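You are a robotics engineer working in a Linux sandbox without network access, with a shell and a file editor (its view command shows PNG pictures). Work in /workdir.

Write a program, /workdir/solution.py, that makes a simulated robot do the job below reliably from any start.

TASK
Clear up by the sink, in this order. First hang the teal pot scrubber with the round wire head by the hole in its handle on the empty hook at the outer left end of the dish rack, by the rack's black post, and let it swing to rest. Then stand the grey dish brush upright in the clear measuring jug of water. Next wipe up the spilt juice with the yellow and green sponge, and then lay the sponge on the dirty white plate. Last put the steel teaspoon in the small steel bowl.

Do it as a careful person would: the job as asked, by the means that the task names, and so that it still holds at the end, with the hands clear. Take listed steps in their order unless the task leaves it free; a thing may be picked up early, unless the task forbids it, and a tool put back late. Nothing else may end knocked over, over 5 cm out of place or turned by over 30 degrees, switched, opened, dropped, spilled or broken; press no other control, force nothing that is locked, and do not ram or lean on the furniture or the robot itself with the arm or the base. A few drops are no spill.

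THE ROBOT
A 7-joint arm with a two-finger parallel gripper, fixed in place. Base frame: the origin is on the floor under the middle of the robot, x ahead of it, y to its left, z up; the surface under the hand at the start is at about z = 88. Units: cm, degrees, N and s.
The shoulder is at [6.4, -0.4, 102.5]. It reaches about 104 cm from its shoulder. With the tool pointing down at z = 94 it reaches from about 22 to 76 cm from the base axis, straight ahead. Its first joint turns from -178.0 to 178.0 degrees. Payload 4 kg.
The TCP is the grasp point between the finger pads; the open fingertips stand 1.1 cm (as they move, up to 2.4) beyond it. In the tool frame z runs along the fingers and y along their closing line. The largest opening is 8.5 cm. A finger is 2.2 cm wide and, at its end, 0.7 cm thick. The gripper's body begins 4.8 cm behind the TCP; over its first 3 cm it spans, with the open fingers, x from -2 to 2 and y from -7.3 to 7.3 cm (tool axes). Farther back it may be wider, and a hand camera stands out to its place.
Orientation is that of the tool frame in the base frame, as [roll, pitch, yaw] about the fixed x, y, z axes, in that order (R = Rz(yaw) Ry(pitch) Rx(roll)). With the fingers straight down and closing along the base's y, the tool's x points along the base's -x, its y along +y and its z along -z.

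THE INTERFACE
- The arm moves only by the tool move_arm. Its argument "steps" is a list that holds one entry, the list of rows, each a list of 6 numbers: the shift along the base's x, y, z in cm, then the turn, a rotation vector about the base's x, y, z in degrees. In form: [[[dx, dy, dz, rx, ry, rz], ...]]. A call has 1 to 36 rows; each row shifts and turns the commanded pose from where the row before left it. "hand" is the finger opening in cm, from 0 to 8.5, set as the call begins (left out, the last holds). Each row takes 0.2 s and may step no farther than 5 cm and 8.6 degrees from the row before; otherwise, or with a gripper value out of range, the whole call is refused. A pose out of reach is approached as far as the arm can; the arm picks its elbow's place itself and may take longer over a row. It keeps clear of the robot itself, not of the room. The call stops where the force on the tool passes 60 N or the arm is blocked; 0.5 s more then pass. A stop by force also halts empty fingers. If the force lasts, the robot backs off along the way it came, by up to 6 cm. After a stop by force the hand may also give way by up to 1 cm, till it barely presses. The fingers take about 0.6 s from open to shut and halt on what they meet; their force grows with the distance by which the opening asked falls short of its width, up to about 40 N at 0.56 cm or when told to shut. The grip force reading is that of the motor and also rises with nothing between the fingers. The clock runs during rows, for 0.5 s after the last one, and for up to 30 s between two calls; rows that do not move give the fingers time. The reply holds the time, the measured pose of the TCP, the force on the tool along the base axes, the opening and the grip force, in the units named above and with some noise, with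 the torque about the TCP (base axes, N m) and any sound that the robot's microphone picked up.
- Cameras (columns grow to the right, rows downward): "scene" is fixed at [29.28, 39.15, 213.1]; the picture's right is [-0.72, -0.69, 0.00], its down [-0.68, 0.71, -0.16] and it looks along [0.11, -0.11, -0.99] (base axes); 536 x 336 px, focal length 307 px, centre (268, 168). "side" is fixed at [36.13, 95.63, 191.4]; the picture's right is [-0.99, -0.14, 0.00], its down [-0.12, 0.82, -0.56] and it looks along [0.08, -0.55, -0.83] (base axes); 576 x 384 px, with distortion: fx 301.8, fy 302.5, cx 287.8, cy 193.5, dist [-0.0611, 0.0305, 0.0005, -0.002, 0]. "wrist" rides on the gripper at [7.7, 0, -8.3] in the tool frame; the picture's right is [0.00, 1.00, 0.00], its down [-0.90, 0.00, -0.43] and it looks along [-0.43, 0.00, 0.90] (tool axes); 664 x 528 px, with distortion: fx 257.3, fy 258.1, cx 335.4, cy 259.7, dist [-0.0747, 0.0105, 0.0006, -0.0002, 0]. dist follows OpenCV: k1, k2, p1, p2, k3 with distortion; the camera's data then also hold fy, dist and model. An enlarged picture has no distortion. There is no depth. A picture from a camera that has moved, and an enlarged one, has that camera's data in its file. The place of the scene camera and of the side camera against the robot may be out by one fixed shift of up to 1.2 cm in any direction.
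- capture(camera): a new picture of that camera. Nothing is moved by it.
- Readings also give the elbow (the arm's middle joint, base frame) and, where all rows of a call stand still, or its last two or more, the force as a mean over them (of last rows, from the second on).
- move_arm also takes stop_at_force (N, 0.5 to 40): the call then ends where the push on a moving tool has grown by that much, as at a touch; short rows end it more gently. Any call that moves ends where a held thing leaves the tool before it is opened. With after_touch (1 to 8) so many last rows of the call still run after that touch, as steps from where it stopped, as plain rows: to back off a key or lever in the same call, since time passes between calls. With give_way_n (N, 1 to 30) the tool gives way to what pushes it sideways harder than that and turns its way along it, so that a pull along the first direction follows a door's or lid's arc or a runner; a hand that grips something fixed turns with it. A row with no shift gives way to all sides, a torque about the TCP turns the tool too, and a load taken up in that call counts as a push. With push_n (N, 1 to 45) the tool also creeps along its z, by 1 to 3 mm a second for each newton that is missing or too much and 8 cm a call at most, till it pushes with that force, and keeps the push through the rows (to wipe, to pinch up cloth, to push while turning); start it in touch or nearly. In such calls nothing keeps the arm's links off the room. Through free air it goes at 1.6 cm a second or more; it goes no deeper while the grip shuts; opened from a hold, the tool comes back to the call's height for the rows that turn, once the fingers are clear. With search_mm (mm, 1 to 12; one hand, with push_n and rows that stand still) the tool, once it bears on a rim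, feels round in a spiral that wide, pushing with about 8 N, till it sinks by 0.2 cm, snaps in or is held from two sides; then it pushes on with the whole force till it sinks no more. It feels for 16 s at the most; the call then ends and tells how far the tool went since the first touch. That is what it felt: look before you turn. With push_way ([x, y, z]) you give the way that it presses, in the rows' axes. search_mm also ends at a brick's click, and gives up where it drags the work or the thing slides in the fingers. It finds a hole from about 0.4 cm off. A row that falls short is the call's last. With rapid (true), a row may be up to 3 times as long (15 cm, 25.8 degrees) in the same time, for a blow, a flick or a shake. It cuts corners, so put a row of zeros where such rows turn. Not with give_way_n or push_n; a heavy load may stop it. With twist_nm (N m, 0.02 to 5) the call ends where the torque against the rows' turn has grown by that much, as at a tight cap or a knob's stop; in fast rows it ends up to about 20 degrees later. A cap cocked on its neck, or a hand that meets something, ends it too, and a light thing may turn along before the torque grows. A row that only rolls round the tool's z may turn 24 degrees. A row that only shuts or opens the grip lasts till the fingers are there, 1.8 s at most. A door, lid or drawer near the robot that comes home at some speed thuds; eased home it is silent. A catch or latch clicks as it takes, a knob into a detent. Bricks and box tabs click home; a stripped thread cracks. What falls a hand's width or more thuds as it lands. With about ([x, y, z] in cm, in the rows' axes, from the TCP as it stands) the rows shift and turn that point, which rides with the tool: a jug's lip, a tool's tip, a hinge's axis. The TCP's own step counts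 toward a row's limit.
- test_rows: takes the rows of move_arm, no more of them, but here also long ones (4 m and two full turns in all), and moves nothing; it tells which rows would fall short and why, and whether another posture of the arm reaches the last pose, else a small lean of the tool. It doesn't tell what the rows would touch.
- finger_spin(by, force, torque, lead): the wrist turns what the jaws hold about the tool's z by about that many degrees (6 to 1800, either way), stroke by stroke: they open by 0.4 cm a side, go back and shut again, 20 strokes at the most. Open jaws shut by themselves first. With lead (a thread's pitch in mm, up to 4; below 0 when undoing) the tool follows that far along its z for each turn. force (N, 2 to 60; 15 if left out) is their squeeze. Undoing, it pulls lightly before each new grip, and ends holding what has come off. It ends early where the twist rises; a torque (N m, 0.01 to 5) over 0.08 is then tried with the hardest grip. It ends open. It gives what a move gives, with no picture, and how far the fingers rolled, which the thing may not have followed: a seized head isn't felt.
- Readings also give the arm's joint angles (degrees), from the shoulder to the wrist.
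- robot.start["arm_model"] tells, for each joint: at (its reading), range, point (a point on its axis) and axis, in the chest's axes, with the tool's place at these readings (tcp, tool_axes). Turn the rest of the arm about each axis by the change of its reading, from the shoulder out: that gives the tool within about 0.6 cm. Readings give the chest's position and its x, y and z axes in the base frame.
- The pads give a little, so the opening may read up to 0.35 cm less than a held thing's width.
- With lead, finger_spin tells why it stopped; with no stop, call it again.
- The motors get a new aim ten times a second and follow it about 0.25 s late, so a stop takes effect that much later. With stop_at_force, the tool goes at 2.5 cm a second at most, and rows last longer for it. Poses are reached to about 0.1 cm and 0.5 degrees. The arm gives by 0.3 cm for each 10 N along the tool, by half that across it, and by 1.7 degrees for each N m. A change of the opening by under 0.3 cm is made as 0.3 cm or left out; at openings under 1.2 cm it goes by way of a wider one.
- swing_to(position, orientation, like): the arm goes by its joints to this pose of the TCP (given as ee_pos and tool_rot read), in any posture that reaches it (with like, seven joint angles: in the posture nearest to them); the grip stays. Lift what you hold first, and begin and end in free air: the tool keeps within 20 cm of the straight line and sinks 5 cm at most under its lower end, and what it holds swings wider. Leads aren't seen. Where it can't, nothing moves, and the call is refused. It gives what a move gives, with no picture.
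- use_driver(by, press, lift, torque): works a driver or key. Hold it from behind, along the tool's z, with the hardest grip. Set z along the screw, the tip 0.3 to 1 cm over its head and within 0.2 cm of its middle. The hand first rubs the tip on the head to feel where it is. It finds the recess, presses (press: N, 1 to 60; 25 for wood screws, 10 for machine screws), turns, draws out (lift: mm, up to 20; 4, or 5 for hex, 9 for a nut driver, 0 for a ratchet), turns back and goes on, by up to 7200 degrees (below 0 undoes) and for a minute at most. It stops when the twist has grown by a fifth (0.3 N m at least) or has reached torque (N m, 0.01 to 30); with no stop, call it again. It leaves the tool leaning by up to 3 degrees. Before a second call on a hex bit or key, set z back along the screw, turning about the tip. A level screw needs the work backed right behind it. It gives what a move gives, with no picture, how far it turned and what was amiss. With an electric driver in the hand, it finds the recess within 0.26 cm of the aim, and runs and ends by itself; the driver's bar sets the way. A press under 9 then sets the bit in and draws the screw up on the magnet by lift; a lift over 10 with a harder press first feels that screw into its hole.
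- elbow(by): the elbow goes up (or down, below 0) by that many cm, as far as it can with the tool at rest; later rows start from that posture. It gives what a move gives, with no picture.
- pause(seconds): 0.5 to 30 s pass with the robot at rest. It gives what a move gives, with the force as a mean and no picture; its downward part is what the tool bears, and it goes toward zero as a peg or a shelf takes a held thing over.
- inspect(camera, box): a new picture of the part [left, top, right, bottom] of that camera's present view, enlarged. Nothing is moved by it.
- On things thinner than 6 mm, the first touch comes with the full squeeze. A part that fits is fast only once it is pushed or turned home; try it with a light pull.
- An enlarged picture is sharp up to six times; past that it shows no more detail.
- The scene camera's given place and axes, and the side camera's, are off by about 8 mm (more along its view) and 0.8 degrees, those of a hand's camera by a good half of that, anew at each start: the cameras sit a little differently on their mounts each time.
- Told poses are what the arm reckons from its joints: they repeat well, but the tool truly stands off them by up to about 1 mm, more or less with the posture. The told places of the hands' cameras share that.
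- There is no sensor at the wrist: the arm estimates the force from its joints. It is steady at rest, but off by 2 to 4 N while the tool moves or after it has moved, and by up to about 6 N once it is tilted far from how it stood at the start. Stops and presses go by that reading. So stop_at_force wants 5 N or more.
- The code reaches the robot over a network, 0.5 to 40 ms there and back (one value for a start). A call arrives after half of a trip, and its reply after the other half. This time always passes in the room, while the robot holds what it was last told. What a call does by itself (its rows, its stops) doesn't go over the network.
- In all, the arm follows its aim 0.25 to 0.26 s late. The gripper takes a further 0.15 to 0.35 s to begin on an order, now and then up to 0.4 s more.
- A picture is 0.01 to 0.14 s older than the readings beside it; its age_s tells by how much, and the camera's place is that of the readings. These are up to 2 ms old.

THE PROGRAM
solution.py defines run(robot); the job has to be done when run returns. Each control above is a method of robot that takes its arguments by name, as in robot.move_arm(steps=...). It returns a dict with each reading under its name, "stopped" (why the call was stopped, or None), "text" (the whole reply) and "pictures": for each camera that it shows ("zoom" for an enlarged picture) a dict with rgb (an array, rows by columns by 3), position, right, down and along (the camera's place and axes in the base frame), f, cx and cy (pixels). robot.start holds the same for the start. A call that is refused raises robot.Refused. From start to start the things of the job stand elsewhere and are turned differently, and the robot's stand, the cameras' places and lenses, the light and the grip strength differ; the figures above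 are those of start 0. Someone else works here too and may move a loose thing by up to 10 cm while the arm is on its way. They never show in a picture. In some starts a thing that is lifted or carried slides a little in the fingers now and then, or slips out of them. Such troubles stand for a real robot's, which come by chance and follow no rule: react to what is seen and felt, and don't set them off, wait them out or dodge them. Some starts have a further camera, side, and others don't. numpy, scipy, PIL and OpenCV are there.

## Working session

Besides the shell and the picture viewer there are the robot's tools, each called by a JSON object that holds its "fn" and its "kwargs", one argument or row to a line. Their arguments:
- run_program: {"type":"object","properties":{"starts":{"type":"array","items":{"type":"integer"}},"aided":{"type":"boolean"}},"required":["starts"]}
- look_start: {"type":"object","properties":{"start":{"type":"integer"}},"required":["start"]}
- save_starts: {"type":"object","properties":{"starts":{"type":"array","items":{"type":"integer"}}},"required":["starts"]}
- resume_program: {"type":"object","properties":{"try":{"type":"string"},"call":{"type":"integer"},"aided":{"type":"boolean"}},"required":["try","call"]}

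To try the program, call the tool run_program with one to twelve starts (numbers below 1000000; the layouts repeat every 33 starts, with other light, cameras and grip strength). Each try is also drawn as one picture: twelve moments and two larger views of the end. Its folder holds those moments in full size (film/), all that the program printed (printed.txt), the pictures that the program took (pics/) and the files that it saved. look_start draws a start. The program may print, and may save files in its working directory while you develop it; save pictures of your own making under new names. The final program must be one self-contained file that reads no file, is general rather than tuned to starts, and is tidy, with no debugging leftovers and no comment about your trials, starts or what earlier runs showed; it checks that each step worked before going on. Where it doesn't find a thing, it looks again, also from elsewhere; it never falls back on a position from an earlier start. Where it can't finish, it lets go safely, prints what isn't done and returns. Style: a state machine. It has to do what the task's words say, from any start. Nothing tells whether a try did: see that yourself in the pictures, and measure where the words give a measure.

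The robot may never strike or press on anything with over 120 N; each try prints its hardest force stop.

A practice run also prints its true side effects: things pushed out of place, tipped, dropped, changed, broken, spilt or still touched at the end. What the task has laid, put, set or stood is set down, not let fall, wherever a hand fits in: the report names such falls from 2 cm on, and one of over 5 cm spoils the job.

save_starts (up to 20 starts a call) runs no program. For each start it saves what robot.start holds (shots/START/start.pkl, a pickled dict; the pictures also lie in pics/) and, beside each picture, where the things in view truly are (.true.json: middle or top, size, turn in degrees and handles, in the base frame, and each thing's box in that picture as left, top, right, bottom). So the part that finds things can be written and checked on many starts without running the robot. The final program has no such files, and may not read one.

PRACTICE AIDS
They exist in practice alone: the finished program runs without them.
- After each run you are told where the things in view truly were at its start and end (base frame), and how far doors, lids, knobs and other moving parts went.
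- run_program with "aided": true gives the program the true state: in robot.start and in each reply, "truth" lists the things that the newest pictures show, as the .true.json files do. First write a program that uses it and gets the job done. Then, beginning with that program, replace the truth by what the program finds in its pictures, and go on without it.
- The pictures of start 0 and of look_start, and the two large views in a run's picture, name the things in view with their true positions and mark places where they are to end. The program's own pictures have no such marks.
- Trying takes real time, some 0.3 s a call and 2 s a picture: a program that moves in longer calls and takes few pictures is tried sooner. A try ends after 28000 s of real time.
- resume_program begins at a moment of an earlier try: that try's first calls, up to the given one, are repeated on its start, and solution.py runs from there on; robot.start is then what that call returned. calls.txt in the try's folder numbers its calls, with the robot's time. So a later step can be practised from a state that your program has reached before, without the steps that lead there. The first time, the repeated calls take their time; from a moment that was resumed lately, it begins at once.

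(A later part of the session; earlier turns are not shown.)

```bash
cd /workdir; cat src/38_looks.py src/40_sight.py
```

```text
# ---------------------------------------------------------------- how the things look

def beside(corners):
    """Points of bare counter on either side of a thing."""
    points = np.insert(along(corners, 1.5), 2, 0, axis=1)
    return (Colour.BARE, points), (Colour.BARE, points * (1, -1, 1))


def lying(look, tail, head, surround):
    """The looks of a thing on the counter: as it should lie, and rolled over about the line from tail to head."""
    over = look.moved(pose(tail) @ turn(unit(np.subtract(head, tail)), 180) @ inverse(pose(tail)))
    return [replace(side, colours=[*side.colours, *beside(surround)], odds=odds)
            for side, odds in ((look, 1), (over, 0.85))]


def spoon_bowl(size, z):
    return circle(size, z, 24) * (2.35, 1.42, 1) + (4.75, 0, 0)


PADS = Look([mirrored(np.vstack([
    line([(1.06, 4.88, 0.84), (1.06, 4.33, 0.84)], 0.15), line([(0.66, 4.28, 1.09), (-0.78, 4.28, 1.09)], 0.25),
    line([(-1.08, 4.28, 0.8), (-1.08, 4.28, -2.63)], 0.3),
    line([(1.06, 4.98, 0.7), (1.06, 4.98, -2.63), (1.06, 4.45, -2.63), (1.06, 4.45, 0.7)], 0.25)]))], flat=False)
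FOOT = Look([line([(0, 0, 1.7, 1.05), (20, 0, 1.7, 1.05)], 0.8)],
            [(Colour.BLACK, along([(0, 0, 2), (21, 0, 2)], 1.5)), *beside([(-4, 0), (-3, 3), (18, 3)])], flat=False)
RACK = Look([*FOOT.outlines, line([(21.9, 0, 5, 0.9), (21.9, 0, 15, 0.9)], 0.8)],
            [*FOOT.colours, (Colour.BLACK, along([(21.9, 0, 4), (21.9, 0, 15)], 1))], flat=False)
HOOK = Look([line(np.insert(HOOK_WIRE[part], 3, 0.14, axis=1), step)
             for part, step in (([0, 1], 0.15), ([1, 2, 3], 0.2), ([3, 4], 0.5))], flat=False)
SCRUBBER_LOOK = Look(
    [mirrored(line([(-0.6, 1.1, 0.4), (10, 1.37, 0.4), (13.5, 0.78, 0.4), (16, 0.78, 0.4)], 0.8)),
     np.vstack([line([(-1.15, -0.7, 0.4), (-1.15, 0.7, 0.4)], 0.3), ring(0.65, 0.6, 0, 12), ring(3.3, 1.2, 19.3, 8)])],
    [(Colour.TEAL, mirrored(along([(1.2, 0.6, 0.6), (10, 0.8, 0.6), (14.5, 0.3, 0.6)], 1.5)))], crowded=0.6)
BRUSH_LOOK = Look(
    [*np.split(line([(-11.3, 0, 0.7, 1.05), (-7, 0, 1.3, 1.2), (-4, 0, 1.75, 1.15), (2, 0, 2.6, 0.85),
                     (6.5, 0, 3.1, 0.85)], 0.9), 2),
     np.vstack([ring(1.05, 0.7, -11.45, 12)[3:9], ring(0.4, 0.9, -11.4, 6), ring(2, 3, 10, 18)[np.r_[-6:6]]])],
    [(Colour.GREY, mirrored(along([(-10, 0.5, 1), (-4, 0.5, 1.8), (7, 0.25, 3)], 1.5)))], crowded=0.55)
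SPOON_LOOK = Look(
    [mirrored(line([(-6.85, 0, 0.1), (-6.6, 0.35, 0.1), (-6, 0.4, 0.15), (-4, 0.35, 0.27), (-2, 0.3, 0.62),
                    (0, 0.25, 1), (1.7, 0.18, 1.3)], 0.6)),
     line(spoon_bowl(1, 1.05)[np.r_[-7:8]], np.inf), line(spoon_bowl(1, 1.05)[6:19], np.inf)],
    [(Colour.DISTINCT, along([(-6.3, 0, 0.1), (-4, 0, 0.27), (-2, 0, 0.62), (1.7, 0, 1.3)], 0.7)),
     (Colour.DISTINCT, spoon_bowl(0.65, 0.8)[::2])], crowded=0.4)
WATER = (Colour.WATER, circle(3.5, 5, 12))
LOOKS = {
    SCRUBBER: lying(SCRUBBER_LOOK, (0, 0, 0.4), (19.3, 0, 1.55), [(-2.5, 0), (-2, 2.5), (14, 2.5)]),
    BRUSH: lying(BRUSH_LOOK, (-11.7, 0, 0.8), (10, 0, 2.2),
                 [(-14, 0), (-12.5, 1.9), (-9, 2.2), (-6, 2.8), (6, 3.2)]),
    SPOON: lying(SPOON_LOOK, (-7, 0, 0.65), (7, 0, 0.65), [(-8, 0), (-7, 1.3), (1, 1.5), (5, 2.6), (8.5, 0)]),
    SPONGE: [Look([mirrored(line([(-4.2, 3.15, 3.1), (4.2, 3.15, 3.1)], 0.7)),
                   np.vstack([line([(x, -2.7, 3.1), (x, 2.7, 3.1)], 0.7) for x in (-4.65, 4.65)])],
                  [(Colour.GREEN, lattice((-3.9, -1.3, 1.3, 3.9), (-2.4, 0, 2.4), (3.2,)))])],
    JUG: [Look([ring(5.85, 14.5)], [WATER], odds=0.6),
          Look([ring(5.85, 14.5)[np.r_[-20:20]], mirrored(np.vstack([
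              line([(-5.6, 2.3, 14.5), (-7.1, 0.2, 14.5)], 0.3), line([(6.6, 1, 14), (9.2, 1, 13.5)], 0.6)]))], [WATER])],
    PLATE: [Look([ring(10, 2)], [(Colour.WHITE, circle(8, 1.5, 16))])],
    BEAKER: [Look([ring(4, 16, count=32)], [(Colour.GREY, circle(2.8, 16, 12))])],
    BOWL: [Look([ring(7.45, 5.3, count=32), ring(6.7, 5.3, count=32)], [(Colour.STEEL, circle(5, 5.3, 16))])]}
YAWS = {SPONGE: range(0, 180, 10), JUG: [0], PLATE: [0], BEAKER: [0], BOWL: [0]}
ENOUGH = {SCRUBBER: 0.25, BRUSH: 0.25, SPONGE: 0.4, SPOON: 0.18, JUG: 0.42, PLATE: 0.35, BOWL: 0.35}
PLAIN = {SCRUBBER: 0.3, BRUSH: 0.3, SPONGE: 0.45, SPOON: 0.3, JUG: 0.55, PLATE: 0.42, BEAKER: 0.5, BOWL: 0.52}
AT_REST = {BRUSH: 0.22, SPONGE: 0.4, SPOON: 0.26}
PLAY = {SCRUBBER: (0.5, 0.08, 0.2, 1, 4, 1), BRUSH: (0.7, 0.1, 0.3, 5, 20, 2)}


# ---------------------------------------------------------------- seeing

def hand_hulls(opening):
    """Sets of points in the tool frame whose hulls cover the hand as its camera sees it."""
    half, tip = opening / 2, fingertip(opening)
    pad = lattice((-1.25, 1.25), (half - 0.15, half + 1.1), (tip + 0.15, tip - 4))
    link = np.vstack([lattice((-1.6, 1.6), (half, half + 2), (tip - 3.3, tip - 4.8)),
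                      lattice((-2, 2), (half + 3,), (tip - 5.3,)), lattice((-2.1, 2.1), (1, 6), (-8,))])
    palm = np.vstack([lattice((-2, 2), (-4, 4), (-5.2,)), lattice((3.8,), (-3.5, 3.5), (-8,))])
    return [palm] + [part * (1, side, 1) for part in (pad, link) for side in (1, -1)]


def load_hulls(balls):
    """Sets of points whose hulls cover a row of balls."""
    corners = balls[:, None, :3] + (0.75 * balls[:, None, 3:] + 0.2) * lattice(*[(-1, 1)] * 3)
    return np.concatenate([corners[:-1], corners[1:]], axis=1)


class Clutter:
    """Whatever else stands on the counter beside the rack: it may fill any column that no picture looks through."""
    TALLEST = 21

    def __init__(self, pictures, middle, rack):
        self.plan = Plan(pictures, middle, 70, 1.0)
        levels = self.plan.points + np.arange(self.TALLEST + 12)[:, None, None, None] * Z
        self.empty = np.zeros(levels.shape[:3], bool)
        for picture in pictures:
            counter = self.open_counter(picture)
            self.empty |= np.array([picture.sample(counter, picture.project(level)) > 0.5 for level in levels])
        x, y, _ = np.moveaxis(carry(inverse(rack), self.plan.points), -1, 0)
        self.top = worktop(rack).gap(self.plan.points) == 0
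        self.open = (ndimage.binary_erosion(self.empty[0]) & ndimage.binary_erosion(self.top, iterations=2)).astype(float)
        self.empty[0] |= (x < -36) | (y < 2.5)
        self.empty[self.TALLEST:] = True
        self.distance = None

    @staticmethod
    def open_counter(picture):
        """The pixels of the wide, smooth stretches that have the counter's colour."""
        smooth = (cv2.blur(picture.layer(Colour.BARE), (3, 3)) > 0.25) & (np.linalg.norm(picture.edges, axis=2) < 0.55)
        labels = ndimage.label(ndimage.binary_erosion(smooth & (picture.clear > 0.5), iterations=2))[0]
        wide = np.bincount(labels.ravel()) > 2500
        return ndimage.binary_dilation(wide[labels] & (labels > 0), iterations=4).astype(np.float32)

    def forget(self, obstacle):
        """Takes a thing that is known otherwise out of the clutter."""
        self.empty[0] |= obstacle.gap(self.plan.points + Z) < 1.5
        self.distance = None

    def gap(self, points):
        if self.distance is None:
            self.empty[0] = ~ndimage.binary_opening(~self.empty[0], np.ones((3, 3)))
            self.distance = ndimage.distance_transform_edt(np.logical_or.accumulate(self.empty)) - 1.0
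        return self.plan.read(self.distance, points) + np.maximum(points[..., 2] - COUNTER - len(self.distance), 0)

    def bare(self, points):
        """Which rows of points lie wholly on dry, open counter."""
        return np.all(self.plan.read(self.open, points) > 0.9, axis=1)

    def risk(self, obstacles):
        """A function that tells how bad a fall from each point would be: least from low over the open counter."""
        free = self.top & (Several(obstacles).gap(self.plan.points + 2.5 * Z) > 0)
        room = ndimage.gaussian_filter(ndimage.distance_transform_edt(free) - ndimage.distance_transform_edt(~free), 1.5)

        def badness(points):
            inside, height = self.plan.read(room, points), np.maximum(points[..., 2] - COUNTER, 0)
            return 0.5 + 0.5 * np.tanh((2 + height / 6 - inside) / 5) + np.maximum(-inside, 0) / 25 + height / 80
        return badness


class Sight:
    """Takes pictures with the hand's camera and finds the things in them."""

    def __init__(self, robot, arm):
        self.robot, self.arm = robot, arm
        scene, self.lens = robot.start["pictures"]["scene"], Picture(robot.start["pictures"]["wrist"], CAMERA)
        place, direction = np.array(scene["position"]), np.array(scene["along"])
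        self.middle = place + direction * (COUNTER - place[2]) / direction[2]
        self.mounting, self.counter, self.worktop = self.calibrate(self.lens), None, None

    @staticmethod
    def calibrate(picture):
        """The camera's true frame on the tool, from where the wide-open finger pads show."""
        offsets = np.pad(lattice(*[np.linspace(-1.2, 1.2, 25)] * 3) * (1, 1, 1.5), ((0, 0), (0, 3)))
        frames, score = picture.frame @ moves(offsets) @ inverse(CAMERA), rating(PADS, [picture])
        return inverse(refine(score, frames[np.argmax(score(frames))], (0.06, 0.06, 0.06, 0, 0, 0))[0]) @ picture.frame

    def develop(self, data, scale=1.0, past_load=True):
        """A picture with the hand masked, and its colours told against that of the counter."""
        picture, hulls = Picture(data, self.mounting, scale), hand_hulls(self.arm.opening)
        if past_load and self.arm.held:
            hulls += list(load_hulls(self.arm.load))
        for hull in hulls:
            picture.hide(carry(picture.tool, hull))
        if self.counter is None:
            pixels = picture.project(Plan([], self.middle, 18).points)
            light, clear = picture.sample(picture.light, pixels), picture.sample(picture.clear, pixels)
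            self.counter = np.median(light[clear > 0.9], axis=0)
        picture.tone, picture.worktop = (picture.light - self.counter) @ TONE, self.worktop
        return picture

    def picture(self, past_load=True):
        return self.develop(self.robot.capture(camera="wrist")["pictures"]["wrist"], past_load=past_load)

    def enlarged(self, point, half):
        """An enlarged picture that shows so many cm to either side of a point."""
        local, size = carry(inverse(self.arm.tool @ self.mounting), point), np.array(self.lens.clear.shape[::-1])
        reach = size * np.clip(self.lens.focal[1] * half / max(local[2], 1) / size[1], 1 / 12, 1 / 2)
        centre = np.clip(self.lens.project(carry(self.lens.frame, local)), reach, size - reach)
        corners = np.r_[centre - reach, centre + reach].astype(int).tolist()
        return self.develop(self.robot.inspect(camera="wrist", box=corners)["pictures"]["zoom"], 0.5)

    # ------------------------------------------------------------ things on the counter

    @staticmethod
    def fitted(thing, pictures, frame):
        """The frame on the counter near this one at which a thing best fits the pictures, and its score."""
        fits, middle = [], LOOKS[thing][0].middle
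        turned = np.array([frame @ pose(middle) @ turn(Z, yaw) @ pose(-middle) for yaw in range(0, 360, 6)])
        for look in LOOKS[thing]:
            score = rating(look.alone, pictures)
            found = refine(score, turned[np.argmax(score(turned))], (0.5, 0.5, 0, 0, 0, 2.5), middle)[0]
            fits.append((found, rating(look, pictures)(found[None])[0]))
        return best(fits)

    def exposed(self, thing, plan, pictures):
        """The cells of a plan on which a thing can lie, and which no other thing hides in all the pictures."""
        others = {name: obstacle for name, obstacle in self.arm.planner.obstacles.items() if name != thing.name}
        known = Several([obstacle for name, obstacle in others.items() if name not in ("clutter", PLATE.name)])
        rays = np.array([(picture.place - plan.points) / (picture.place[2] - COUNTER) for picture in pictures])
        seen = known.gap(plan.points + 2.5 * rays) > 1
        for height in (7, 11, 15):
            seen &= Several(others.values()).gap(plan.points + height * rays) > 0
        return seen.any(axis=0) & (self.worktop.gap(plan.points) < 1) & (others["wall"].gap(plan.points) > 11)

    def candidates(self, thing, pictures, near=None):
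        """The three frames on the counter at which a thing most likely is, with their scores."""
        look = LOOKS[thing][0]
        plan = Plan(pictures, self.middle, 60) if near is None else Plan(pictures, near[:2, 3], 24)

        def merit(fit):
            return fit[1] if near is None else fit[1] / (1 + (apart(fit[0], near)[0] / 25) ** 2)

        allowed = self.exposed(thing, plan, pictures) if isinstance(thing, Utensil) else None
        rough = [refine(rating(look, pictures), frame, (0.6, 0.6, 0, 0, 0, 4), look.middle, 80, 5)
                 for frame in plan.likely(look, YAWS.get(thing, range(0, 360, 6)), 6, allowed)]
        fits = [self.fitted(thing, pictures, frame) for frame, _ in sorted(rough, key=merit)[-3:]]
        return sorted(fits, key=merit, reverse=True)

    def locate(self, thing, pictures):
        """The frame of a thing that may be anywhere on the counter; None unless the pictures show it plainly."""
        frame, score = self.candidates(thing, pictures)[0]
        return frame if score > PLAIN[thing] else None

    def search(self, thing, near=None):
        """The frame of a thing as it is seen from here, with a closer look at doubtful places; None if it is not."""
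        fits, look = self.candidates(thing, [self.picture()], near), LOOKS[thing][0]
        enough = ENOUGH[thing] if near is not None else (ENOUGH[thing] + PLAIN[thing]) / 2
        for frame, score in fits:
            if enough / 3 < score < PLAIN[thing]:
                closer = self.enlarged(carry(frame, look.middle), look.reach + 3)
                frame, score = best([(frame, score), self.fitted(thing, [closer], frame)])
            if score > enough:
                flipped = thing is SPONGE and near is not None and frame[:3, 0] @ near[:3, 0] < 0
                return frame @ turn(Z, 180) if flipped else frame
        return None

    def gone(self, thing, frame):
        """Whether a new picture shows that a thing is not at this frame."""
        picture, looks = self.picture(), [look.alone for look in LOOKS[thing]]
        found, score = best(refine(rating(look, [picture]), frame, (0.4, 0.4, 0, 0, 0, 2), look.middle) for look in looks)
        seen = picture.in_view(frame[None], looks[0])[0]
        REPORT.append((thing.name, seen, score, apart(found, frame)))
        return seen > 0.6 and (score < 0.6 * ENOUGH[thing] * seen or apart(found, frame)[0] > 1.5)

    def rack(self, pictures):
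        """The frame of the dish rack, from its black foot and post; None if they are not seen."""
        frame, score = best(refine(rating(RACK, pictures, 1), frame, (2, 0.6, 0, 0, 0, 3), (10, 0, 0), 200)
                            for frame in Plan(pictures, self.middle, 60).likely(FOOT, range(0, 360, 6), 8))
        return frame if score > 0.3 else None

    @staticmethod
    def stains(plan):
        """The masks of the patches in a plan that have the juice's colour."""
        labels, count = ndimage.label(ndimage.binary_opening(plan.layer(Colour.JUICE, unseen=0) > 0.35))
        return [labels == label + 1 for label in range(count)]

    def spill(self, pictures):
        """The points of the largest patch of juice with bare counter all round it; None if there is none."""
        plan = Plan(pictures, self.middle, 60)
        bare, patches = plan.layer(Colour.BARE) * (self.worktop.gap(plan.points) == 0), []
        for stain in self.stains(plan):
            border = ndimage.binary_dilation(stain, iterations=5) & ~ndimage.binary_dilation(stain, iterations=2)
            if 8 < stain.sum() * plan.cell ** 2 < 200 and np.median(bare[border]) > 0.5:
                patches.append(plan.points[stain])
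        return max(patches, key=len, default=None)

    def traces(self, spill):
        """The points of a spill and its surroundings that are not seen to be clean; None if there are none."""
        picture = self.picture()
        plan = Plan([picture], spill.mean(axis=0), 11, 0.25)
        hidden = spill[picture.sample(picture.clear, picture.project(spill[None]))[0] < 0.5]
        patches = [plan.points[stain] for stain in self.stains(plan) if stain.sum() * plan.cell ** 2 > 0.7]
        return np.vstack([*patches, hidden]) if patches or len(hidden) > len(spill) / 5 else None

    # ------------------------------------------------------------ things off the counter

    @staticmethod
    def hook(pictures, guess):
        """The frame of the empty hook's tip; None if it is not seen near the guess."""
        frame = refine(rating(HOOK, pictures, 1), guess, (1.3, 0.8, 0.5, 0, 0, 0), count=4000, rounds=6)[0]
        frame, score = refine(rating(HOOK, pictures, 1), frame, (0.1, 0.05, 0.05, 0, 0, 0))
        return frame if score > 0.48 * len(pictures) else None

    def hold(self, utensil, in_hand):
        """A held thing's frame on the tool, as it has slid and turned between the pads."""
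        if utensil not in PLAY:
            return in_hand
        picture = self.picture(past_load=False)
        frame, score = best(refine(rating(look.alone, [picture]), picture.tool @ in_hand, PLAY[utensil],
                                   inverse(in_hand)[:3, 3], 500, 14) for look in LOOKS[utensil])
        REPORT.append((utensil.name, score))
        return inverse(picture.tool) @ frame if score > ENOUGH[utensil] else in_hand

    def hanging(self, hook):
        """The frame of the scrubber on the hook; None if it is not seen there."""
        frame, score = refine(rating(SCRUBBER_LOOK, [self.picture()]), on_hook(hook, 1.3, -1.25, 0),
                              (0.2, 0.2, 0.3, 15, 6, 6), HOLE[:3, 3], 400)
        REPORT.append(('hanging', score))
        return frame if score > ENOUGH[SCRUBBER] else None

    def resting(self, utensil, vessel, place):
        """The frame of a thing in or on the vessel at this place; None if it is not seen there."""
        picture = self.picture()
        place = self.fitted(vessel, [picture], place)[0]
        look, frames = LOOKS[utensil][0].alone, place @ resting_frames(utensil)
        score = rating(look, [picture])
        frame, score = best(refine(score, frames[index], (0.4, 0.4, 0.3, 10, 3, 3), look.middle)
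                            for index in np.argsort(-score(frames))[:5])
        REPORT.append(('resting', score))
        return frame if score > AT_REST[utensil] else None
REPORT = []
```

```bash
cd /workdir; cat src/50_job.py
```

```text
# ---------------------------------------------------------------- the job

class State(Enum):
    SURVEY = auto()
    FIND_HOOK = auto()
    PICK = auto()
    SHIFT = auto()
    HANG = auto()
    STAND = auto()
    WIPE = auto()
    LAY = auto()
    PUT = auto()
    CHECK = auto()
    RECOVER = auto()
    GIVE_UP = auto()
    PARK = auto()
    DONE = auto()


@dataclass(frozen=True)
class Step:
    words: str
    utensil: Utensil
    state: State
    vessel: Vessel = None


STEPS = (Step("hang the pot scrubber on the hook", SCRUBBER, State.HANG),
         Step("stand the dish brush in the jug", BRUSH, State.STAND, JUG),
         Step("wipe up the juice", SPONGE, State.WIPE),
         Step("lay the sponge on the plate", SPONGE, State.LAY, PLATE),
         Step("put the teaspoon in the bowl", SPOON, State.PUT, BOWL))
TRIES_PER_STEP = 14


class Job:
    """The state machine: each state is the method of its name, and returns the state that follows."""

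    def __init__(self, robot):
        self.arm = Arm(robot)
        self.planner = self.arm.planner
        self.sight = Sight(robot, self.arm)
        self.left, self.troubles = list(STEPS), 0
        self.places = {}
        self.rack = self.hook = self.clutter = self.spill = self.home = None

    @property
    def step(self):
        return self.left[0]

    def run(self):
        state = State.SURVEY
        while state is not State.DONE:
            try:
                state = getattr(self, state.name.lower())()
            except (Trouble, self.arm.robot.Refused) as trouble:
                print(f"{state.name.lower()}: {trouble}")
                state = State.DONE if state in (State.GIVE_UP, State.PARK) else State.RECOVER
            if state in (State.RECOVER, State.SHIFT):
                self.troubles += 1
                if self.troubles >= TRIES_PER_STEP:
                    state = State.GIVE_UP
        for step in self.left:
            print(f"not done: {step.words}")

    # ------------------------------------------------------------ finding things

    def settle(self, thing, frame):
        """Notes where a thing is, or with None that this is not known."""
        self.places[thing] = frame
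        self.planner.obstacles.pop(thing.name, None)
        if frame is not None:
            self.planner.obstacles[thing.name] = thing.obstacle(frame)

    def overlook(self, bearing):
        """Takes the camera over the counter, at this bearing from where the scene camera aims."""
        foot = self.arm.kinematics.points[0]
        base = shift(*foot[:2]) @ turn(Z, heading(self.sight.middle - foot) + bearing)
        frames = [[base @ shift(reach, 0, COUNTER + height) @ turn(Y, -25) @ DOWN]
                  for reach, height in lattice((38, 32), (38, 44))]
        self.arm.travel(self.choose(frames, np.arange(4) / 4, self.arm.load)[1])

    def look_at(self, point, distances=(32, 38, 45), avoid=()):
        """Takes the camera to a free place near a point, well away from the places to avoid, and returns that place."""
        frames, costs = views(point, distances, self.arm.held is not None)
        costs = costs + (self.troubles > 1) * self.planner.random.random(len(costs))
        for place in avoid:
            costs = costs + 3 * (np.linalg.norm((frames[:, 0] @ CAMERA)[:, :3, 3] - place, axis=1) < 12)
        self.arm.travel(self.choose(frames, costs, self.arm.load)[1])
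        return (self.arm.tool @ CAMERA)[:3, 3]

    def find(self, thing, from_here=True):
        """Looks for a thing from here, then from two places by its last one, then all over the counter."""
        near, frame, tried = self.places.get(thing), None, []
        if near is not None:
            if from_here:
                frame = self.sight.search(thing, near)
            while frame is None and len(tried) < 2:
                tried.append(self.look_at(np.r_[carry(near, LOOKS[thing][0].middle)[:2], COUNTER + 3], avoid=tried))
                frame = self.sight.search(thing, near)
        for bearing in (0, -30, 25, -55, 50):
            if frame is None:
                self.overlook(bearing)
                frame = self.sight.search(thing)
        if frame is None:
            raise Trouble(f"the {thing.name} is nowhere to be seen")
        self.settle(thing, frame)
        self.clutter.forget(thing.obstacle(frame))
        return frame

    def confirm(self, thing):
        """A last look from where the hand is: has the thing been moved since it was found?"""
        if self.sight.gone(thing, self.places[thing]):
            raise Trouble(f"the {thing.name} is no longer where it was")

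    def note_spill(self, points):
        self.spill = points
        if points is not None:
            self.clutter.forget(Balls(np.insert(points, 3, 1.0, axis=1)))

    def survey(self):
        """Finds the rack, the things and the clutter from over the counter."""
        self.arm.fingers(WIDE_OPEN)
        pictures, self.rack = [], None
        for bearing in (22, -8, -38, -65, 50, -95, 80):
            if self.rack is None:
                self.overlook(bearing)
                pictures.append(self.sight.picture())
                self.rack = self.sight.rack(pictures) if len(pictures) > 2 else None
        if self.rack is None:
            raise Trouble("the dish rack is nowhere to be seen")
        self.home, self.clutter = self.arm.posture, Clutter(pictures, self.sight.middle, self.rack)
        self.planner.obstacles.update(furniture(self.rack), clutter=self.clutter)
        for seeing in (self.sight, *pictures):
            seeing.worktop = worktop(self.rack)
        for thing in LOOKS:
            self.settle(thing, self.sight.locate(thing, pictures))
            if self.places[thing] is not None:
                self.clutter.forget(thing.obstacle(self.places[thing]))
        self.note_spill(self.sight.spill(pictures))
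        for vessel in (JUG, PLATE, BOWL):
            if self.places[vessel] is None:
                self.find(vessel)
        return State.FIND_HOOK

    def find_hook(self):
        """Measures the hook from three places, with the hand turned as it will be for hanging."""
        guess = self.rack @ HOOK_ON_RACK
        ready = on_hook(guess, -5, 1.5, 20) @ SCRUBBER.grasps()[0][0]
        pictures = []
        self.arm.fingers(1.5)
        for side in (9, 5, 1):
            offsets = lattice((0, -2, -4), (side, side - 1.5), (0, -1.5, 1.5))
            offsets[:, 1] += 1.5 * (self.troubles % 2)
            frames = [[shift(*(guess[:3, :3] @ offset)) @ ready] for offset in offsets]
            index, posture = self.choose(frames, np.linalg.norm(offsets - offsets[0], axis=1) / 6)
            self.arm.go(frames[index][0]) if pictures else self.arm.travel(posture)
            pictures.append(self.sight.enlarged(carry(guess, (1.2, 0, 0.8)), 5.0))
        self.hook = self.sight.hook(pictures, guess)
        if self.hook is None:
            raise Trouble("the empty hook is not to be seen")
        self.rack = shift(*(self.hook - guess)[:2, 3]) @ self.rack
        self.planner.obstacles.update(furniture(self.rack))
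        self.planner.obstacles["hook"] = Balls(np.insert(carry(self.hook, along(HOOK_WIRE, 1)), 3, 0.3, axis=1))
        return self.step.state if self.arm.held else State.PICK

    # ------------------------------------------------------------ planning

    def choose(self, ways, costs, load=(), touching=(), opening=None):
        """The index and the first posture of the best of the tool's ways."""
        opening = self.arm.opening if opening is None else opening
        postures, more = self.planner.rate(ways, self.arm.posture, opening, load, touching)
        index = int(np.argmin(costs + more))
        if not np.isfinite(costs[index] + more[index]):
            raise Trouble("no clear way within reach")
        return index, postures[index]

    def goals(self, state):
        """The frames through which a held thing may be led in this state, their costs, and what it may touch."""
        if state is State.HANG:
            return *hanging_ways(self.hook), ("hook",)
        if state is State.STAND:
            return *standing_ways(self.places[JUG], self.places[BOWL]), ("counter", JUG.name)
        if state is State.WIPE:
            return *wiping_ways(self.spill), ("counter",)
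        if state is State.LAY:
            return *laying_ways([self.places[PLATE][:3, 3]], 0.6), ("counter", PLATE.name)
        return *putting_ways(self.places[BOWL]), ("counter", BOWL.name)

    def rate_goals(self, utensil, in_hand, near, frames, costs, touching):
        """The tool's ways for these frames of a held thing, ending with the hand's retreat, and their rating."""
        ways = frames @ inverse(in_hand)
        ways = np.concatenate([ways, backed(ways[:, -1:], 7)], axis=1)
        postures, more = self.planner.rate(ways, near, utensil.opening, utensil.balls_in(in_hand), touching)
        return postures, costs + more

    def rate_grasps(self, utensil, frames):
        ways = np.stack([backed(frames, 10), frames, backed(frames, 0, 6)], axis=1)
        return ways, *self.planner.rate(ways, self.arm.posture, utensil.opening, touching=("counter", PLATE.name))

    def plan_grasp(self, utensil, place):
        """A grasp that also serves for what follows, its first posture and the next state."""
        uses = [self.goals(step.state) for step in self.left if step.utensil is utensil]
        for any_hold in (False, True):
            grasps, costs = utensil.grasps(any_hold)
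            _, postures, more = self.rate_grasps(utensil, place @ grasps)
            costs, best, least = costs + more, None, np.inf
            for index in np.argsort(costs)[:16]:
                if costs[index] < least - 0.3:
                    total = costs[index] + sum(
                        self.rate_goals(utensil, inverse(grasps[index]), postures[index], *use)[1].min()
                        for use in ([] if any_hold else uses))
                    if total < least:
                        best, least = index, total
            if best is not None:
                return grasps[best], postures[best], State.SHIFT if any_hold else self.step.state
        raise Trouble(f"the {utensil.name} cannot be gripped where it lies")

    # ------------------------------------------------------------ handling

    def pick(self):
        """Goes over the step's utensil, makes sure that it still lies there, grips it and lifts it."""
        utensil, arm = self.step.utensil, self.arm
        if self.places.get(utensil) is None:
            self.find(utensil)
        if self.step.state is State.WIPE and self.spill is None:
            self.find_spill()
        for _ in range(4):
            place = self.places[utensil]
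            self.planner.obstacles.pop(utensil.name, None)
            grasp, posture, following = self.plan_grasp(utensil, place)
            self.settle(utensil, place)
            arm.travel(posture)
            arm.fingers(WIDE_OPEN)
            seen = self.find(utensil)
            if max(apart(arm.tool, backed(seen @ grasp, 10))) < 6 and apart(place, seen)[0] < 2:
                break
        else:
            raise Trouble(f"the {utensil.name} does not stay in one place")
        way = self.rate_grasps(utensil, (seen @ grasp)[None])[0][0]
        del self.planner.obstacles[utensil.name]
        arm.go(backed(way[1], 7), backed(way[1], 2.5), hand=utensil.opening)
        if arm.glide(way[1], step=0.3, stop_at_force=7):
            arm.go(backed(arm.tool, 0.15))
        self.confirm(utensil)
        arm.fingers(utensil.squeeze)
        arm.pause(0.5)
        if not utensil.is_held(arm.reading) or apart(arm.tool, way[1])[0] > 1.5:
            raise Trouble(f"the fingers missed the {utensil.name}")
        arm.held, arm.in_hand = utensil, inverse(arm.tool) @ seen
        arm.in_hand[1, 3] -= carry(arm.in_hand, utensil.middle(grasp[0, 3]))[1]
        self.planner.risk = self.clutter.risk(tuple(self.planner.obstacles.values()))
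        lift = 2.5 + np.linalg.norm(arm.load[:, :3], axis=1).max() / 3
        arm.go(shift(z=1.5) @ arm.tool, shift(z=lift) @ arm.tool, step=1.5)
        arm.in_hand = self.sight.hold(utensil, arm.in_hand)
        return following

    def approach(self):
        """Carries the held thing to its goal, checks the hold and returns the frames to go on by."""
        arm = self.arm
        for _ in range(4):
            frames, costs, touching = self.goals(self.step.state)
            postures, costs = self.rate_goals(arm.held, arm.in_hand, arm.posture, frames, costs, touching)
            index = int(np.argmin(costs))
            if not np.isfinite(costs[index]):
                return None
            arm.travel(postures[index])
            arm.in_hand = self.sight.hold(arm.held, arm.in_hand)
            distance, angle = apart(arm.tool, frames[index, 0] @ inverse(arm.in_hand))
            if distance < 2.5 and angle < 8:
                return frames[index]
        raise Trouble(f"the {arm.held.name} keeps sliding in the fingers")

    def lower(self, frame, beyond=0.3):
        """Sets the held thing down gently at this frame; tells whether something took its weight."""
        tool = frame @ inverse(self.arm.in_hand)
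        if tool[2, 3] + 1.0 < self.arm.tool[2, 3] and self.arm.glide(shift(z=1.0) @ tool, step=0.5, stop_at_force=8):
            return True
        return self.arm.glide(shift(z=-beyond) @ tool, step=0.15, stop_at_force=5)

    def release(self, rest):
        """Opens the fingers and draws the hand back from a thing that is expected to rest at this frame."""
        arm, utensil = self.arm, self.arm.held
        arm.held = None
        arm.fingers(min(utensil.width + 1.2, WIDE_OPEN))
        arm.fingers(utensil.opening)
        self.settle(utensil, rest)
        arm.go(backed(arm.tool, 7), step=1.2)

    def shift(self):
        """Lays the held thing on a free part of the counter, where it can be gripped afresh."""
        arm, utensil = self.arm, self.arm.held
        spots = carry(self.rack, lattice(range(-38, -9, 5), range(0, 66, 6), (0,)))
        frames, costs = laying_ways(spots, pitch=30)
        frames = frames[self.clutter.bare(carry(frames[:, 1], utensil.balls[:, :3] * (1, 1, 0)))]
        costs = np.linalg.norm(frames[:, 1, :3, 3] - arm.tool[:3, 3], axis=1) / 60
        postures, costs = self.rate_goals(utensil, arm.in_hand, arm.posture, frames, costs, ("counter",))
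        costs += self.rate_grasps(utensil, frames[:, 1] @ utensil.grasps()[0][0])[2]
        if not np.isfinite(costs).any():
            raise Trouble(f"there is no free place for the {utensil.name}")
        index = int(np.argmin(costs))
        arm.travel(postures[index])
        self.lower(frames[index, 1])
        self.release(frames[index, 1])
        return State.PICK

    def hang(self):
        way, arm = self.approach(), self.arm
        if way is None:
            return State.SHIFT
        arm.go(way[0] @ inverse(arm.in_hand), step=1.0)
        arm.in_hand = self.sight.hold(SCRUBBER, arm.in_hand)
        tools = way @ inverse(arm.in_hand)
        arm.go(between(tools[0], tools[1], 0.6), step=0.6)
        threaded = not arm.glide(*tools[1:-1], step=0.25, stop_at_force=12) and self.lower(way[-1], 1.4)
        if not threaded:
            passed = int(np.argmin(np.linalg.norm(tools[:, :3, 3] - arm.tool[:3, 3], axis=1)))
            arm.glide(*tools[min(passed, len(tools) - 2)::-1], step=0.4)
            raise Trouble("the hole missed the hook")
        arm.go(shift(z=0.15) @ arm.tool)
        self.release(on_hook(self.hook, 1.3, -1.25, 0))
        return State.CHECK

    def stand(self):
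        way, arm = self.approach(), self.arm
        if way is None:
            return State.SHIFT
        arm.go(way[1] @ inverse(arm.in_hand))
        arm.in_hand = self.sight.hold(BRUSH, arm.in_hand)
        arm.go(way[1] @ inverse(arm.in_hand))
        if (arm.glide(way[2] @ inverse(arm.in_hand), step=0.5, stop_at_force=8)
                or self.sight.gone(JUG, self.places[JUG])):
            arm.go(way[1] @ inverse(arm.in_hand))
            raise Trouble("the brush did not go into the jug")
        arm.go(shift(z=1.2) @ way[3] @ inverse(arm.in_hand), step=1.5)
        self.lower(way[3])
        self.release(way[3])
        return State.CHECK

    def find_spill(self):
        for bearing in (0, 25, -30):
            self.overlook(bearing)
            self.note_spill(self.sight.spill([self.sight.picture()]))
            if self.spill is not None:
                return
        raise Trouble("the spilt juice is nowhere to be seen")

    def wipe(self):
        way, arm = self.approach(), self.arm
        if way is None:
            return State.SHIFT
        self.lower(way[1], 0.45)
        pressed = shift(z=arm.tool[2, 3] - (way[1] @ inverse(arm.in_hand))[2, 3])
        a, b, c, d = pressed @ way[2:] @ inverse(arm.in_hand)
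        arm.go(a, b, a, b, c, d, c, d, a, b, c, d, step=1.5)
        arm.go(way[0] @ inverse(arm.in_hand))
        return State.CHECK

    def lay(self):
        return self.set_down()

    def put(self):
        return self.set_down()

    def set_down(self):
        way, arm = self.approach(), self.arm
        if way is None:
            return State.SHIFT
        arm.go(way[0] @ inverse(arm.in_hand), shift(z=4) @ way[-1] @ inverse(arm.in_hand), step=1.5)
        self.lower(way[-1])
        self.confirm(self.step.vessel)
        if apart(arm.tool @ arm.in_hand, way[-1])[0] > 2:
            raise Trouble(f"something is in the {arm.held.name}'s way")
        self.release(way[-1])
        return State.CHECK

    # ------------------------------------------------------------ checking, and what follows trouble

    def check(self):
        """Goes on to the next step if the pictures show this one done, and otherwise back to it."""
        step = self.step
        if not {State.HANG: self.hangs, State.WIPE: self.is_wiped}.get(step.state, self.is_in_vessel)():
            raise Trouble(f"still to do: {step.words}")
        self.left.pop(0)
        self.troubles = 0
        if not self.left:
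            return State.PARK
        return self.step.state if self.arm.held else State.PICK

    def hangs(self):
        """Whether the scrubber is seen on the hook and at rest."""
        ready = on_hook(self.hook, -7, 1.5, 12) @ SCRUBBER.grasps()[0][0]
        if apart(self.arm.tool, ready)[0] > 5:
            self.arm.travel(self.choose([[backed(ready, d)] for d in (0, 3, 6)], np.arange(3) / 3)[1])
        seen = []
        for _ in range(20):
            self.arm.pause(0.7)
            seen.append(self.sight.hanging(self.hook))
            if seen[-1] is None:
                return False
            if len(seen) > 2 and np.ptp(carry(np.array(seen[-3:]), SCRUBBER.middle(19)), axis=0).max() < 0.4:
                break
        self.settle(SCRUBBER, seen[-1])
        return True

    def is_wiped(self):
        """Whether the counter is clean where the juice was; otherwise what is left is the spill."""
        self.look_at(self.spill.mean(axis=0), (28, 34, 40))
        rest = self.sight.traces(self.spill)
        if rest is not None:
            self.spill = rest
        return rest is None

    def is_in_vessel(self):
        """Whether the step's utensil is seen in its vessel, from one of three places."""
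        utensil, place, tried = self.step.utensil, self.places[self.step.vessel], []
        for _ in range(3):
            tried.append(self.look_at(place[:3, 3] + Z * self.step.vessel.height, avoid=tried))
            frame = self.sight.resting(utensil, self.step.vessel, place)
            if frame is not None:
                self.settle(utensil, frame)
                return True
        return False

    def back_off(self):
        """Moves the hand a little way into freer air."""
        arm = self.arm
        frames = np.array([backed(arm.tool, back, rise) for back, rise in lattice((0, 3, 6), (0, 3, 6))])
        postures, able = arm.kinematics.track(frames, np.tile(arm.posture, (len(frames), 1)))
        gaps = np.minimum(self.planner.clearance(postures, arm.opening, arm.load), 4)
        index = int(np.argmax(np.where(able, gaps, -np.inf)))
        if index:
            arm.glide(frames[index], step=1.0)

    def recover(self):
        """Frees the hand and takes up the work where it stands."""
        arm, utensil = self.arm, self.step.utensil
        if not arm.held and arm.opening < utensil.opening - 0.5:
            arm.fingers(utensil.opening)
        self.back_off()
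        if self.rack is None or any(self.places.get(vessel) is None for vessel in (JUG, PLATE, BOWL)):
            return State.SURVEY
        if self.hook is None:
            return State.FIND_HOOK
        if arm.held:
            if self.step.vessel:
                self.find(self.step.vessel, from_here=False)
            return self.step.state if self.troubles % 3 else State.SHIFT
        arm.pause(1.0)
        if arm.lost_at is not None:
            self.places[utensil], arm.lost_at = arm.lost_at, None
        try:
            self.find(utensil, from_here=False)
        except Trouble:
            return State.CHECK
        return State.PICK

    def give_up(self):
        """Lays down whatever is held, so that nothing falls."""
        self.back_off()
        if self.arm.held:
            self.shift()
        return State.PARK

    def park(self):
        if self.home is not None:
            self.arm.travel(self.home)
        return State.DONE


def run(robot):
    Job(robot).run()
```

```bash
cd /workdir; cat dev/trace_run.py dev/mk_dev.sh dev/ds.py dev/t30.py dev/r30.sh dev/ed.py; ls; ls dev
```

```text
RESUME = globals().get('RESUME')
def run(robot):
    import time, json, sys
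    log, known, now = [], {t['name']: t for t in robot.start.get('truth', [])}, {}
    NAMES = {'plate': 'lunch plate'}
    class Spy:
        Refused = robot.Refused; start = robot.start; calls = 0
        def __getattr__(s, name):
            def call(**k):
                Spy.calls += 1
                r = getattr(robot, name)(**k)
                if name in ('capture', 'inspect'):
                    now.clear(); now.update({t['name']: t for t in r.get('truth', [])}); known.update(now)
                    f = sys._getframe(2); st = []
                    while f: st.append(f.f_code.co_name); f = f.f_back
                    a = job.arm
                    log.append(dict(kind='zoom' if name == 'inspect' else 'wrist', stack=st[:5], step=job.step.words if job.left else '', truth=dict(now), known=dict(known), tool=a.tool.tolist(), opening=a.opening, held=a.held and a.held.name, in_hand=a.in_hand.tolist(), clock=r['clock'] if 'clock' in r else a.reading['clock'], places={k.name: None if v is None else v.tolist() for k, v in job.places.items()}, hook=None if job.hook is None else job.hook.tolist()))
                elif r.get('stopped') and 'as much as was asked' not in r['stopped']: say('STOPPED(%s)' % r['stopped'][:60])
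                return r
            return call
    line = []
    def say(t): line.append(t)
    import pickle, io, os
    spy = Spy(); THINGS = {t.name: t for t in LOOKS}
    class P(pickle.Pickler):
        def persistent_id(s, o):
            if o is spy: return 'robot'
            if isinstance(o, type) and globals().get(o.__name__) is o: return 'type' + o.__name__
            if isinstance(o, (Utensil, Vessel)): return o.name
            if isinstance(o, Step): return 'step%d' % STEPS.index(o)
            if isinstance(o, Picture) and o is not job.sight.lens or getattr(o, '__name__', '') in ('g', 'held', 'badness') or o is job.arm.reading or job.clutter and o is job.clutter.distance and o is not None: return 'none'
    class U(pickle.Unpickler):
        def persistent_load(s, i): return spy if i == 'robot' else None if i == 'none' else STEPS[int(i[4:])] if i[:4] == 'step' else globals()[i[4:]] if i[:4] == 'type' else THINGS[i]
    first = State.SURVEY
    if RESUME:
        job, name, known0 = U(__import__('gzip').open('/workdir/runs/%s/state_%d.pkl' % RESUME)).load(); first = State[name.upper()]; job.arm.reading = robot.start; Spy.calls = RESUME[1]; known.update(known0)
        for o in (job, job.sight):
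            for k in [k for k in vars(o) if hasattr(type(o), k)]: delattr(o, k)
        job.survey = lambda: first
        if job.arm.held: job.planner.risk = job.clutter.risk(tuple(job.planner.obstacles.values()))
    else: job = Job(spy)
    job.sight.lens.light = job.sight.lens.edges = None
    def keep(name):
        if name in ('pick', 'hang', 'stand', 'wipe', 'lay', 'put', 'shift', 'recover', 'check') and not RESUME:
            with __import__('gzip').open('state_%d.pkl' % Spy.calls, 'wb', 1) as f: P(f).dump((job, name, known))
    if 'EXPERIMENT' in globals(): EXPERIMENT(job, known, say)
    def flush():
        if line: print(' '.join(line)); line.clear()
    for st in State:
        name = st.name.lower()
        if hasattr(job, name):
            def wrap_(f, name=name):
                def g():
                    say('%s@%d' % (name.upper(), Spy.calls)); keep(name)
                    try: return f()
                    except Exception: flush(); raise
                return g
            setattr(job, name, wrap_(getattr(job, name)))
    class Report(list):
        def append(s, x):
            if len(x) == 4:
                if x[2] < 0.3 or x[3][0] > 0.7 or x[1] < 0.5: say('g(%.1f %.2f %.1f)' % (x[1], x[2], x[3][0]))
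            elif x[0] == 'resting' or x[1] < 0.4: say('%s%.2f' % (x[0][:4], x[1]))
    globals()['REPORT'] = Report()
    def error(thing, frame):
        t = known.get(NAMES.get(thing.name, thing.name))
        if t is None: return ''
        c = carry(frame, {SCRUBBER: (10.65, 0, 0), JUG: (1.4, 0, 0)}.get(thing, (0, 0, 0)))
        e = np.linalg.norm(c[:2] - t['centre'][:2]); a = wrap(heading(frame[:3, 0]) - t['yaw'] - 90 * (thing is SCRUBBER)) if thing in (SCRUBBER, BRUSH, SPOON, JUG) else 0
        return '%s!%.1f,%.0f' % (thing.name.split()[-1], e, a) if e > 1.0 or abs(a) > 6 else ''
    for name in ('search', 'locate'):
        def wrap2(f):
            def g(thing, *a):
                frame = f(thing, *a); t = thing.name.split()[-1] + '?' if frame is None else error(thing, frame)
                if t: say(t)
                return frame
            return g
        setattr(job.sight, name, wrap2(getattr(job.sight, name)))
    hold = job.sight.hold
    def held(u, h):
        n = hold(u, h); d, a = apart(inverse(h), inverse(n))
        if d > 0.8 or a > 6: say('slid(%.1f,%.0f)' % (d, a))
        return n
    job.sight.hold = held
    t = time.process_time()
    try: job.run()
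    finally:
        b = known.get('dish brush')
        if b: say('tilt %s' % b.get('tilt'))
        say('clock %.0f cpu %.0f' % (job.arm.reading['clock'], time.process_time() - t)); flush(); json.dump(log, open('log2.json', 'w'))
# mk_dev.sh [run call [experiment.py]]
cd /workdir; (cat src/*.py; [ -n "$1" ] && echo "RESUME = ('$1', $2)"; [ -n "$3" ] && cat dev/$3; cat dev/trace_run.py) > solution.py; python -c "import solution"
from vis import *
def entries(run):
    L=json.load(open(glob.glob(f'runs/{run}/log*.json')[0]))
    fs=sorted(f for f in glob.glob(f'runs/{run}/pics/*.png') if not os.path.basename(f).startswith('000'))
    fs.sort(key=lambda f:int(os.path.basename(f).split('_')[0]))
    assert len(fs)==len(L),(run,len(fs),len(L))
    for l,f in zip(L,fs): l['file']=f; l['run']=run; l['call']=int(os.path.basename(f).split('_')[0])
    return L
RUNS=sorted(os.path.basename(os.path.dirname(f)) for f in glob.glob('runs/*/log.json'))
PADS_=PADS.outlines[0]
_M={}
def mounting(run):
    if os.path.exists('dev/mount.pkl') and not _M: _M.update(pickle.load(open('dev/mount.pkl','rb')))
    s=int(run.split('start')[1]) if isinstance(run,str) else run
    if s not in _M:
        p=Picture(data(f'runs/{run}/pics/000_wrist') if isinstance(run,str) else shot(s),CAMERA)
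        sc=lambda rows: p.fit(p.frame@shifts(rows)@inverse(CAMERA),PADS_)
        L=lattice(np.arange(-1.2,1.21,.1),np.arange(-1.2,1.21,.1),np.arange(-1.8,1.81,.15))
        _M[s]=inverse(p.tool)@p.frame@inverse(inverse(p.frame)@refine(lambda F:p.fit(F,PADS_),p.frame@shift(*L[np.argmax(sc(L))])@inverse(CAMERA),(.06,.06,.06,0,0,0))[0]@CAMERA); pickle.dump(_M,open('dev/mount.pkl','wb'))
    return _M[s]
NAMES={'pot scrubber':'pot scrubber','dish brush':'dish brush','sponge':'sponge','teaspoon':'teaspoon','measuring jug':'measuring jug','plate':'lunch plate','steel bowl':'steel bowl'}
def true_frame(T,name):
    fr=lambda t,d=0,yaw=0: shift(*t['centre'][:2],COUNTER)@turn(Z,t['yaw']+yaw)@shift(d)
    if name=='rack':
        if 'can opener hook' in T:
            h=T['can opener hook']; return shift(*h['top'][:2],COUNTER)@turn(Z,h['yaw']+90)@shift(-16,-0.8)
        return fr(T['steel bowl'],0,90)@shift(-11.5,12.2) if 'steel bowl' in T else None
    t=T.get(NAMES[name])
    if t is None: return None
    if name=='sponge':
        cs=np.array(t['corners'])[:,:2]; L=max([cs[1]-cs[0],cs[2]-cs[1]],key=np.linalg.norm); return shift(*t['centre'][:2],COUNTER)@turn(Z,heading(L))
    if name=='pot scrubber': return fr(t,-10.65,90)
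    return fr(t,-1.4 if name=='measuring jug' else 0)
def rectify(p,F,xs,ys,z,res,gamma=0.8,step=1,vertical=False):
    x=np.arange(*xs,res); y=np.arange(ys[1],ys[0],-res); XX,YY=np.meshgrid(x,y)
    zz=np.interp(XX,*z) if isinstance(z,tuple) else XX*0+z
    P=np.dstack([XX,zz,YY]) if vertical else np.dstack([XX,YY,zz])
    im=p.sample(canvas(p,1,gamma),p.project(carry(F,P)))
    for a in range(int(xs[0]),int(xs[1])+1):
        u=int((a-xs[0])/res)
        if a%step==0:
            cv2.putText(im,str(a),(u-5,10),0,.35,(0,0,255))
            for b in range(int(ys[0]),int(ys[1])+1):
                if b%step==0: v=int((ys[1]-b)/res); cv2.circle(im,(u,v),1,(0,0,255),-1); cv2.putText(im,str(b),(0,v+3),0,.35,(0,0,255))
    return im
np.set_printoptions(precision=2,suppress=True,linewidth=200)
import time
THINGS=dict(scrubber=SCRUBBER,brush=BRUSH,sponge=SPONGE,spoon=SPOON,jug=JUG,plate=PLATE,bowl=BOWL)
BYNAME={t.name:t for t in THINGS.values()}
class FakeArm:
    opening=8.5
    load=property(lambda s: s.held.balls_in(s.in_hand) if s.held else ())
def sight_of(run):
    s=int(run.split('start')[1]); S=Sight.__new__(Sight); S.mounting=mounting(run); S.counter=S.worktop=None; S.arm=FakeArm(); S.arm.held=None
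    sc=json.load(open(f'runs/{run}/pics/000_scene.json')); p,d=np.array(sc['position']),np.array(sc['along']); S.middle=p+d*(COUNTER-p[2])/d[2]
    L=entries(run); S.develop(data(L[0]['file'])); return S,L
def pic(S,l,past=True):
    S.arm.held=BYNAME.get(l['held']); S.arm.in_hand=np.array(l['in_hand']); S.arm.opening=l['opening']; S.arm.tool=np.array(l['tool'])
    return S.develop(data(l['file']),.5 if l['kind']=='zoom' else 1.,past)
def err(F,T,sym=360):
    if T is None or F is None: return None
    d=inverse(T)@F; a=(heading(d[:3,0])+sym/2)%sym-sym/2 if sym else 0
    return np.r_[d[:2,3],a]
SYM={SPONGE:180,PLATE:0,BOWL:0}
UT={'hang':SCRUBBER,'stan':BRUSH,'wipe':SPONGE,'lay ':SPONGE,'put ':SPOON}; VE={'stan':JUG,'lay ':PLATE,'put ':BOWL}
# replay of searches with the survey's clutter: t30.py thing runs...
from v import *
import vis
def room(run):
    S,_=sight_of(run); L=bycall(run); P=[pic(S,l) for l in L if 'survey' in l['stack'][:1] or l['stack'][:1]==['overlook']][:3] or [pic(S,l) for l in L[:3]]
    rack=S.rack(P); C=Clutter(P,S.middle,rack); S.worktop=worktop(rack); S.arm.planner=Planner(None); S.arm.planner.obstacles.update(furniture(rack),clutter=C)
    for p in P: p.worktop=S.worktop
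    return S,L,P,rack
if __name__=='__main__':
  th=THINGS[sys.argv[1]]; m=LOOKS[th][0].middle; worst=[]
  for run in sorted(os.path.basename(os.path.dirname(f)) for f in glob.glob('runs/*/log*.json')):
    if not any(run.startswith(a) for a in sys.argv[2:]): continue
    S,L,P,rack=room(run); T=true_frame({**L[5]['known'],**L[2]['known']},th.name)
    if T is None: continue
    for u in (SCRUBBER,BRUSH):
        F=true_frame({**L[5]['known'],**L[2]['known']},u.name)
        if u is not th and F is not None and th is SPOON: S.arm.planner.obstacles[u.name]=u.obstacle(F)
    J=true_frame(L[-1]['known'],'measuring jug'); o=[]
    for Q in [P]+[[p] for p in P]:
        c=S.candidates(th,Q); d=[np.linalg.norm(carry(f,m)-carry(T,m)) for f,s in c]
        ts=max([s for (f,s),x in zip(c,d) if x<2]+[0]); fs=max([(s,i) for i,((f,s),x) in enumerate(zip(c,d)) if x>5]+[(0,0)]); o.append('%.2f/%.2f'%(ts,fs[0]))
        if len(Q)==1: worst=sorted(worst+[(fs[0],c[fs[1]][0],Q[0])],key=lambda x:-x[0])[:12]
        S.arm.planner.obstacles['jug']=JUG.obstacle(J)
    print(run[9:],*o,end=' | ')
  ims=[]
  for s,f,p in worst:
    im=canvas(p,1,1)
    for o in LOOKS[th][0].outlines: draw(im,p,f,o[::2],1)
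    u,v=np.clip(p.project(carry(f,m)).astype(int),0,(663,527)); im=cv2.copyMakeBorder(im,80,80,80,80,0)[v:v+160,u:u+160]; ims.append(label(im,'%.2f'%s))
  grid(ims,6,'view/%s.png'%sys.argv[2])
export OMP_NUM_THREADS=1 OPENBLAS_NUM_THREADS=1; python t30.py $1 028 025 023 > /tmp/a.txt 2>&1 & python t30.py $1 018 017 > /tmp/b.txt 2>&1; wait; cat /tmp/a.txt /tmp/b.txt; python -c "
import cv2,numpy as np
cv2.imwrite('/workdir/view/a.png',np.vstack([cv2.imread('/workdir/view/%s.png'%n) for n in('028','018')]))"
def sub(p,pairs):
    p='/workdir/src/'+p; s=open(p).read()
    for a,b in pairs:
        assert s.count(a)==1,(p,a,s.count(a))
        s=s.replace(a,b)
    open(p,'w').write(s)
def cut(p,a,b,new):
    p='/workdir/src/'+p; s=open(p).read(); i=s.index(a); j=s.index(b,i) if b else len(s)
    open(p,'w').write(s[:i]+new+s[j:])
dev
pics
runs
shots
solution.py
src
start0
view
calib.py
dbg2.py
dbg3.py
dbg_path.py
ds.py
ds_patch.py
ed.py
exp1.py
exp2.py
exp3.py
exp_common.py
fake.py
fing.py
fing2.py
fing3.py
geo.py
lib0.py
mech.py
mech2.py
mk_aided.sh
mk_dev.sh
mont.py
mount.pkl
mount_old.pkl
p.sh
r30.sh
room.py
show.py
st.py
survey_run.py
t1.py
t10.py
t11.py
t12.py
t13.py
t14.py
t15.py
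t16.py
t17.py
t18.py
t19.py
t2.py
t20.py
t21.py
t22.py
t23.py
t24.py
t25.py
t26.py
t27.py
t28.py
t29.py
t3.py
t30.py
t4.py
t5.py
t6.py
t7.py
t8.py
t9.py
trace_run.py
truth_run.py
truth_sight.py
v.py
vis.py
```

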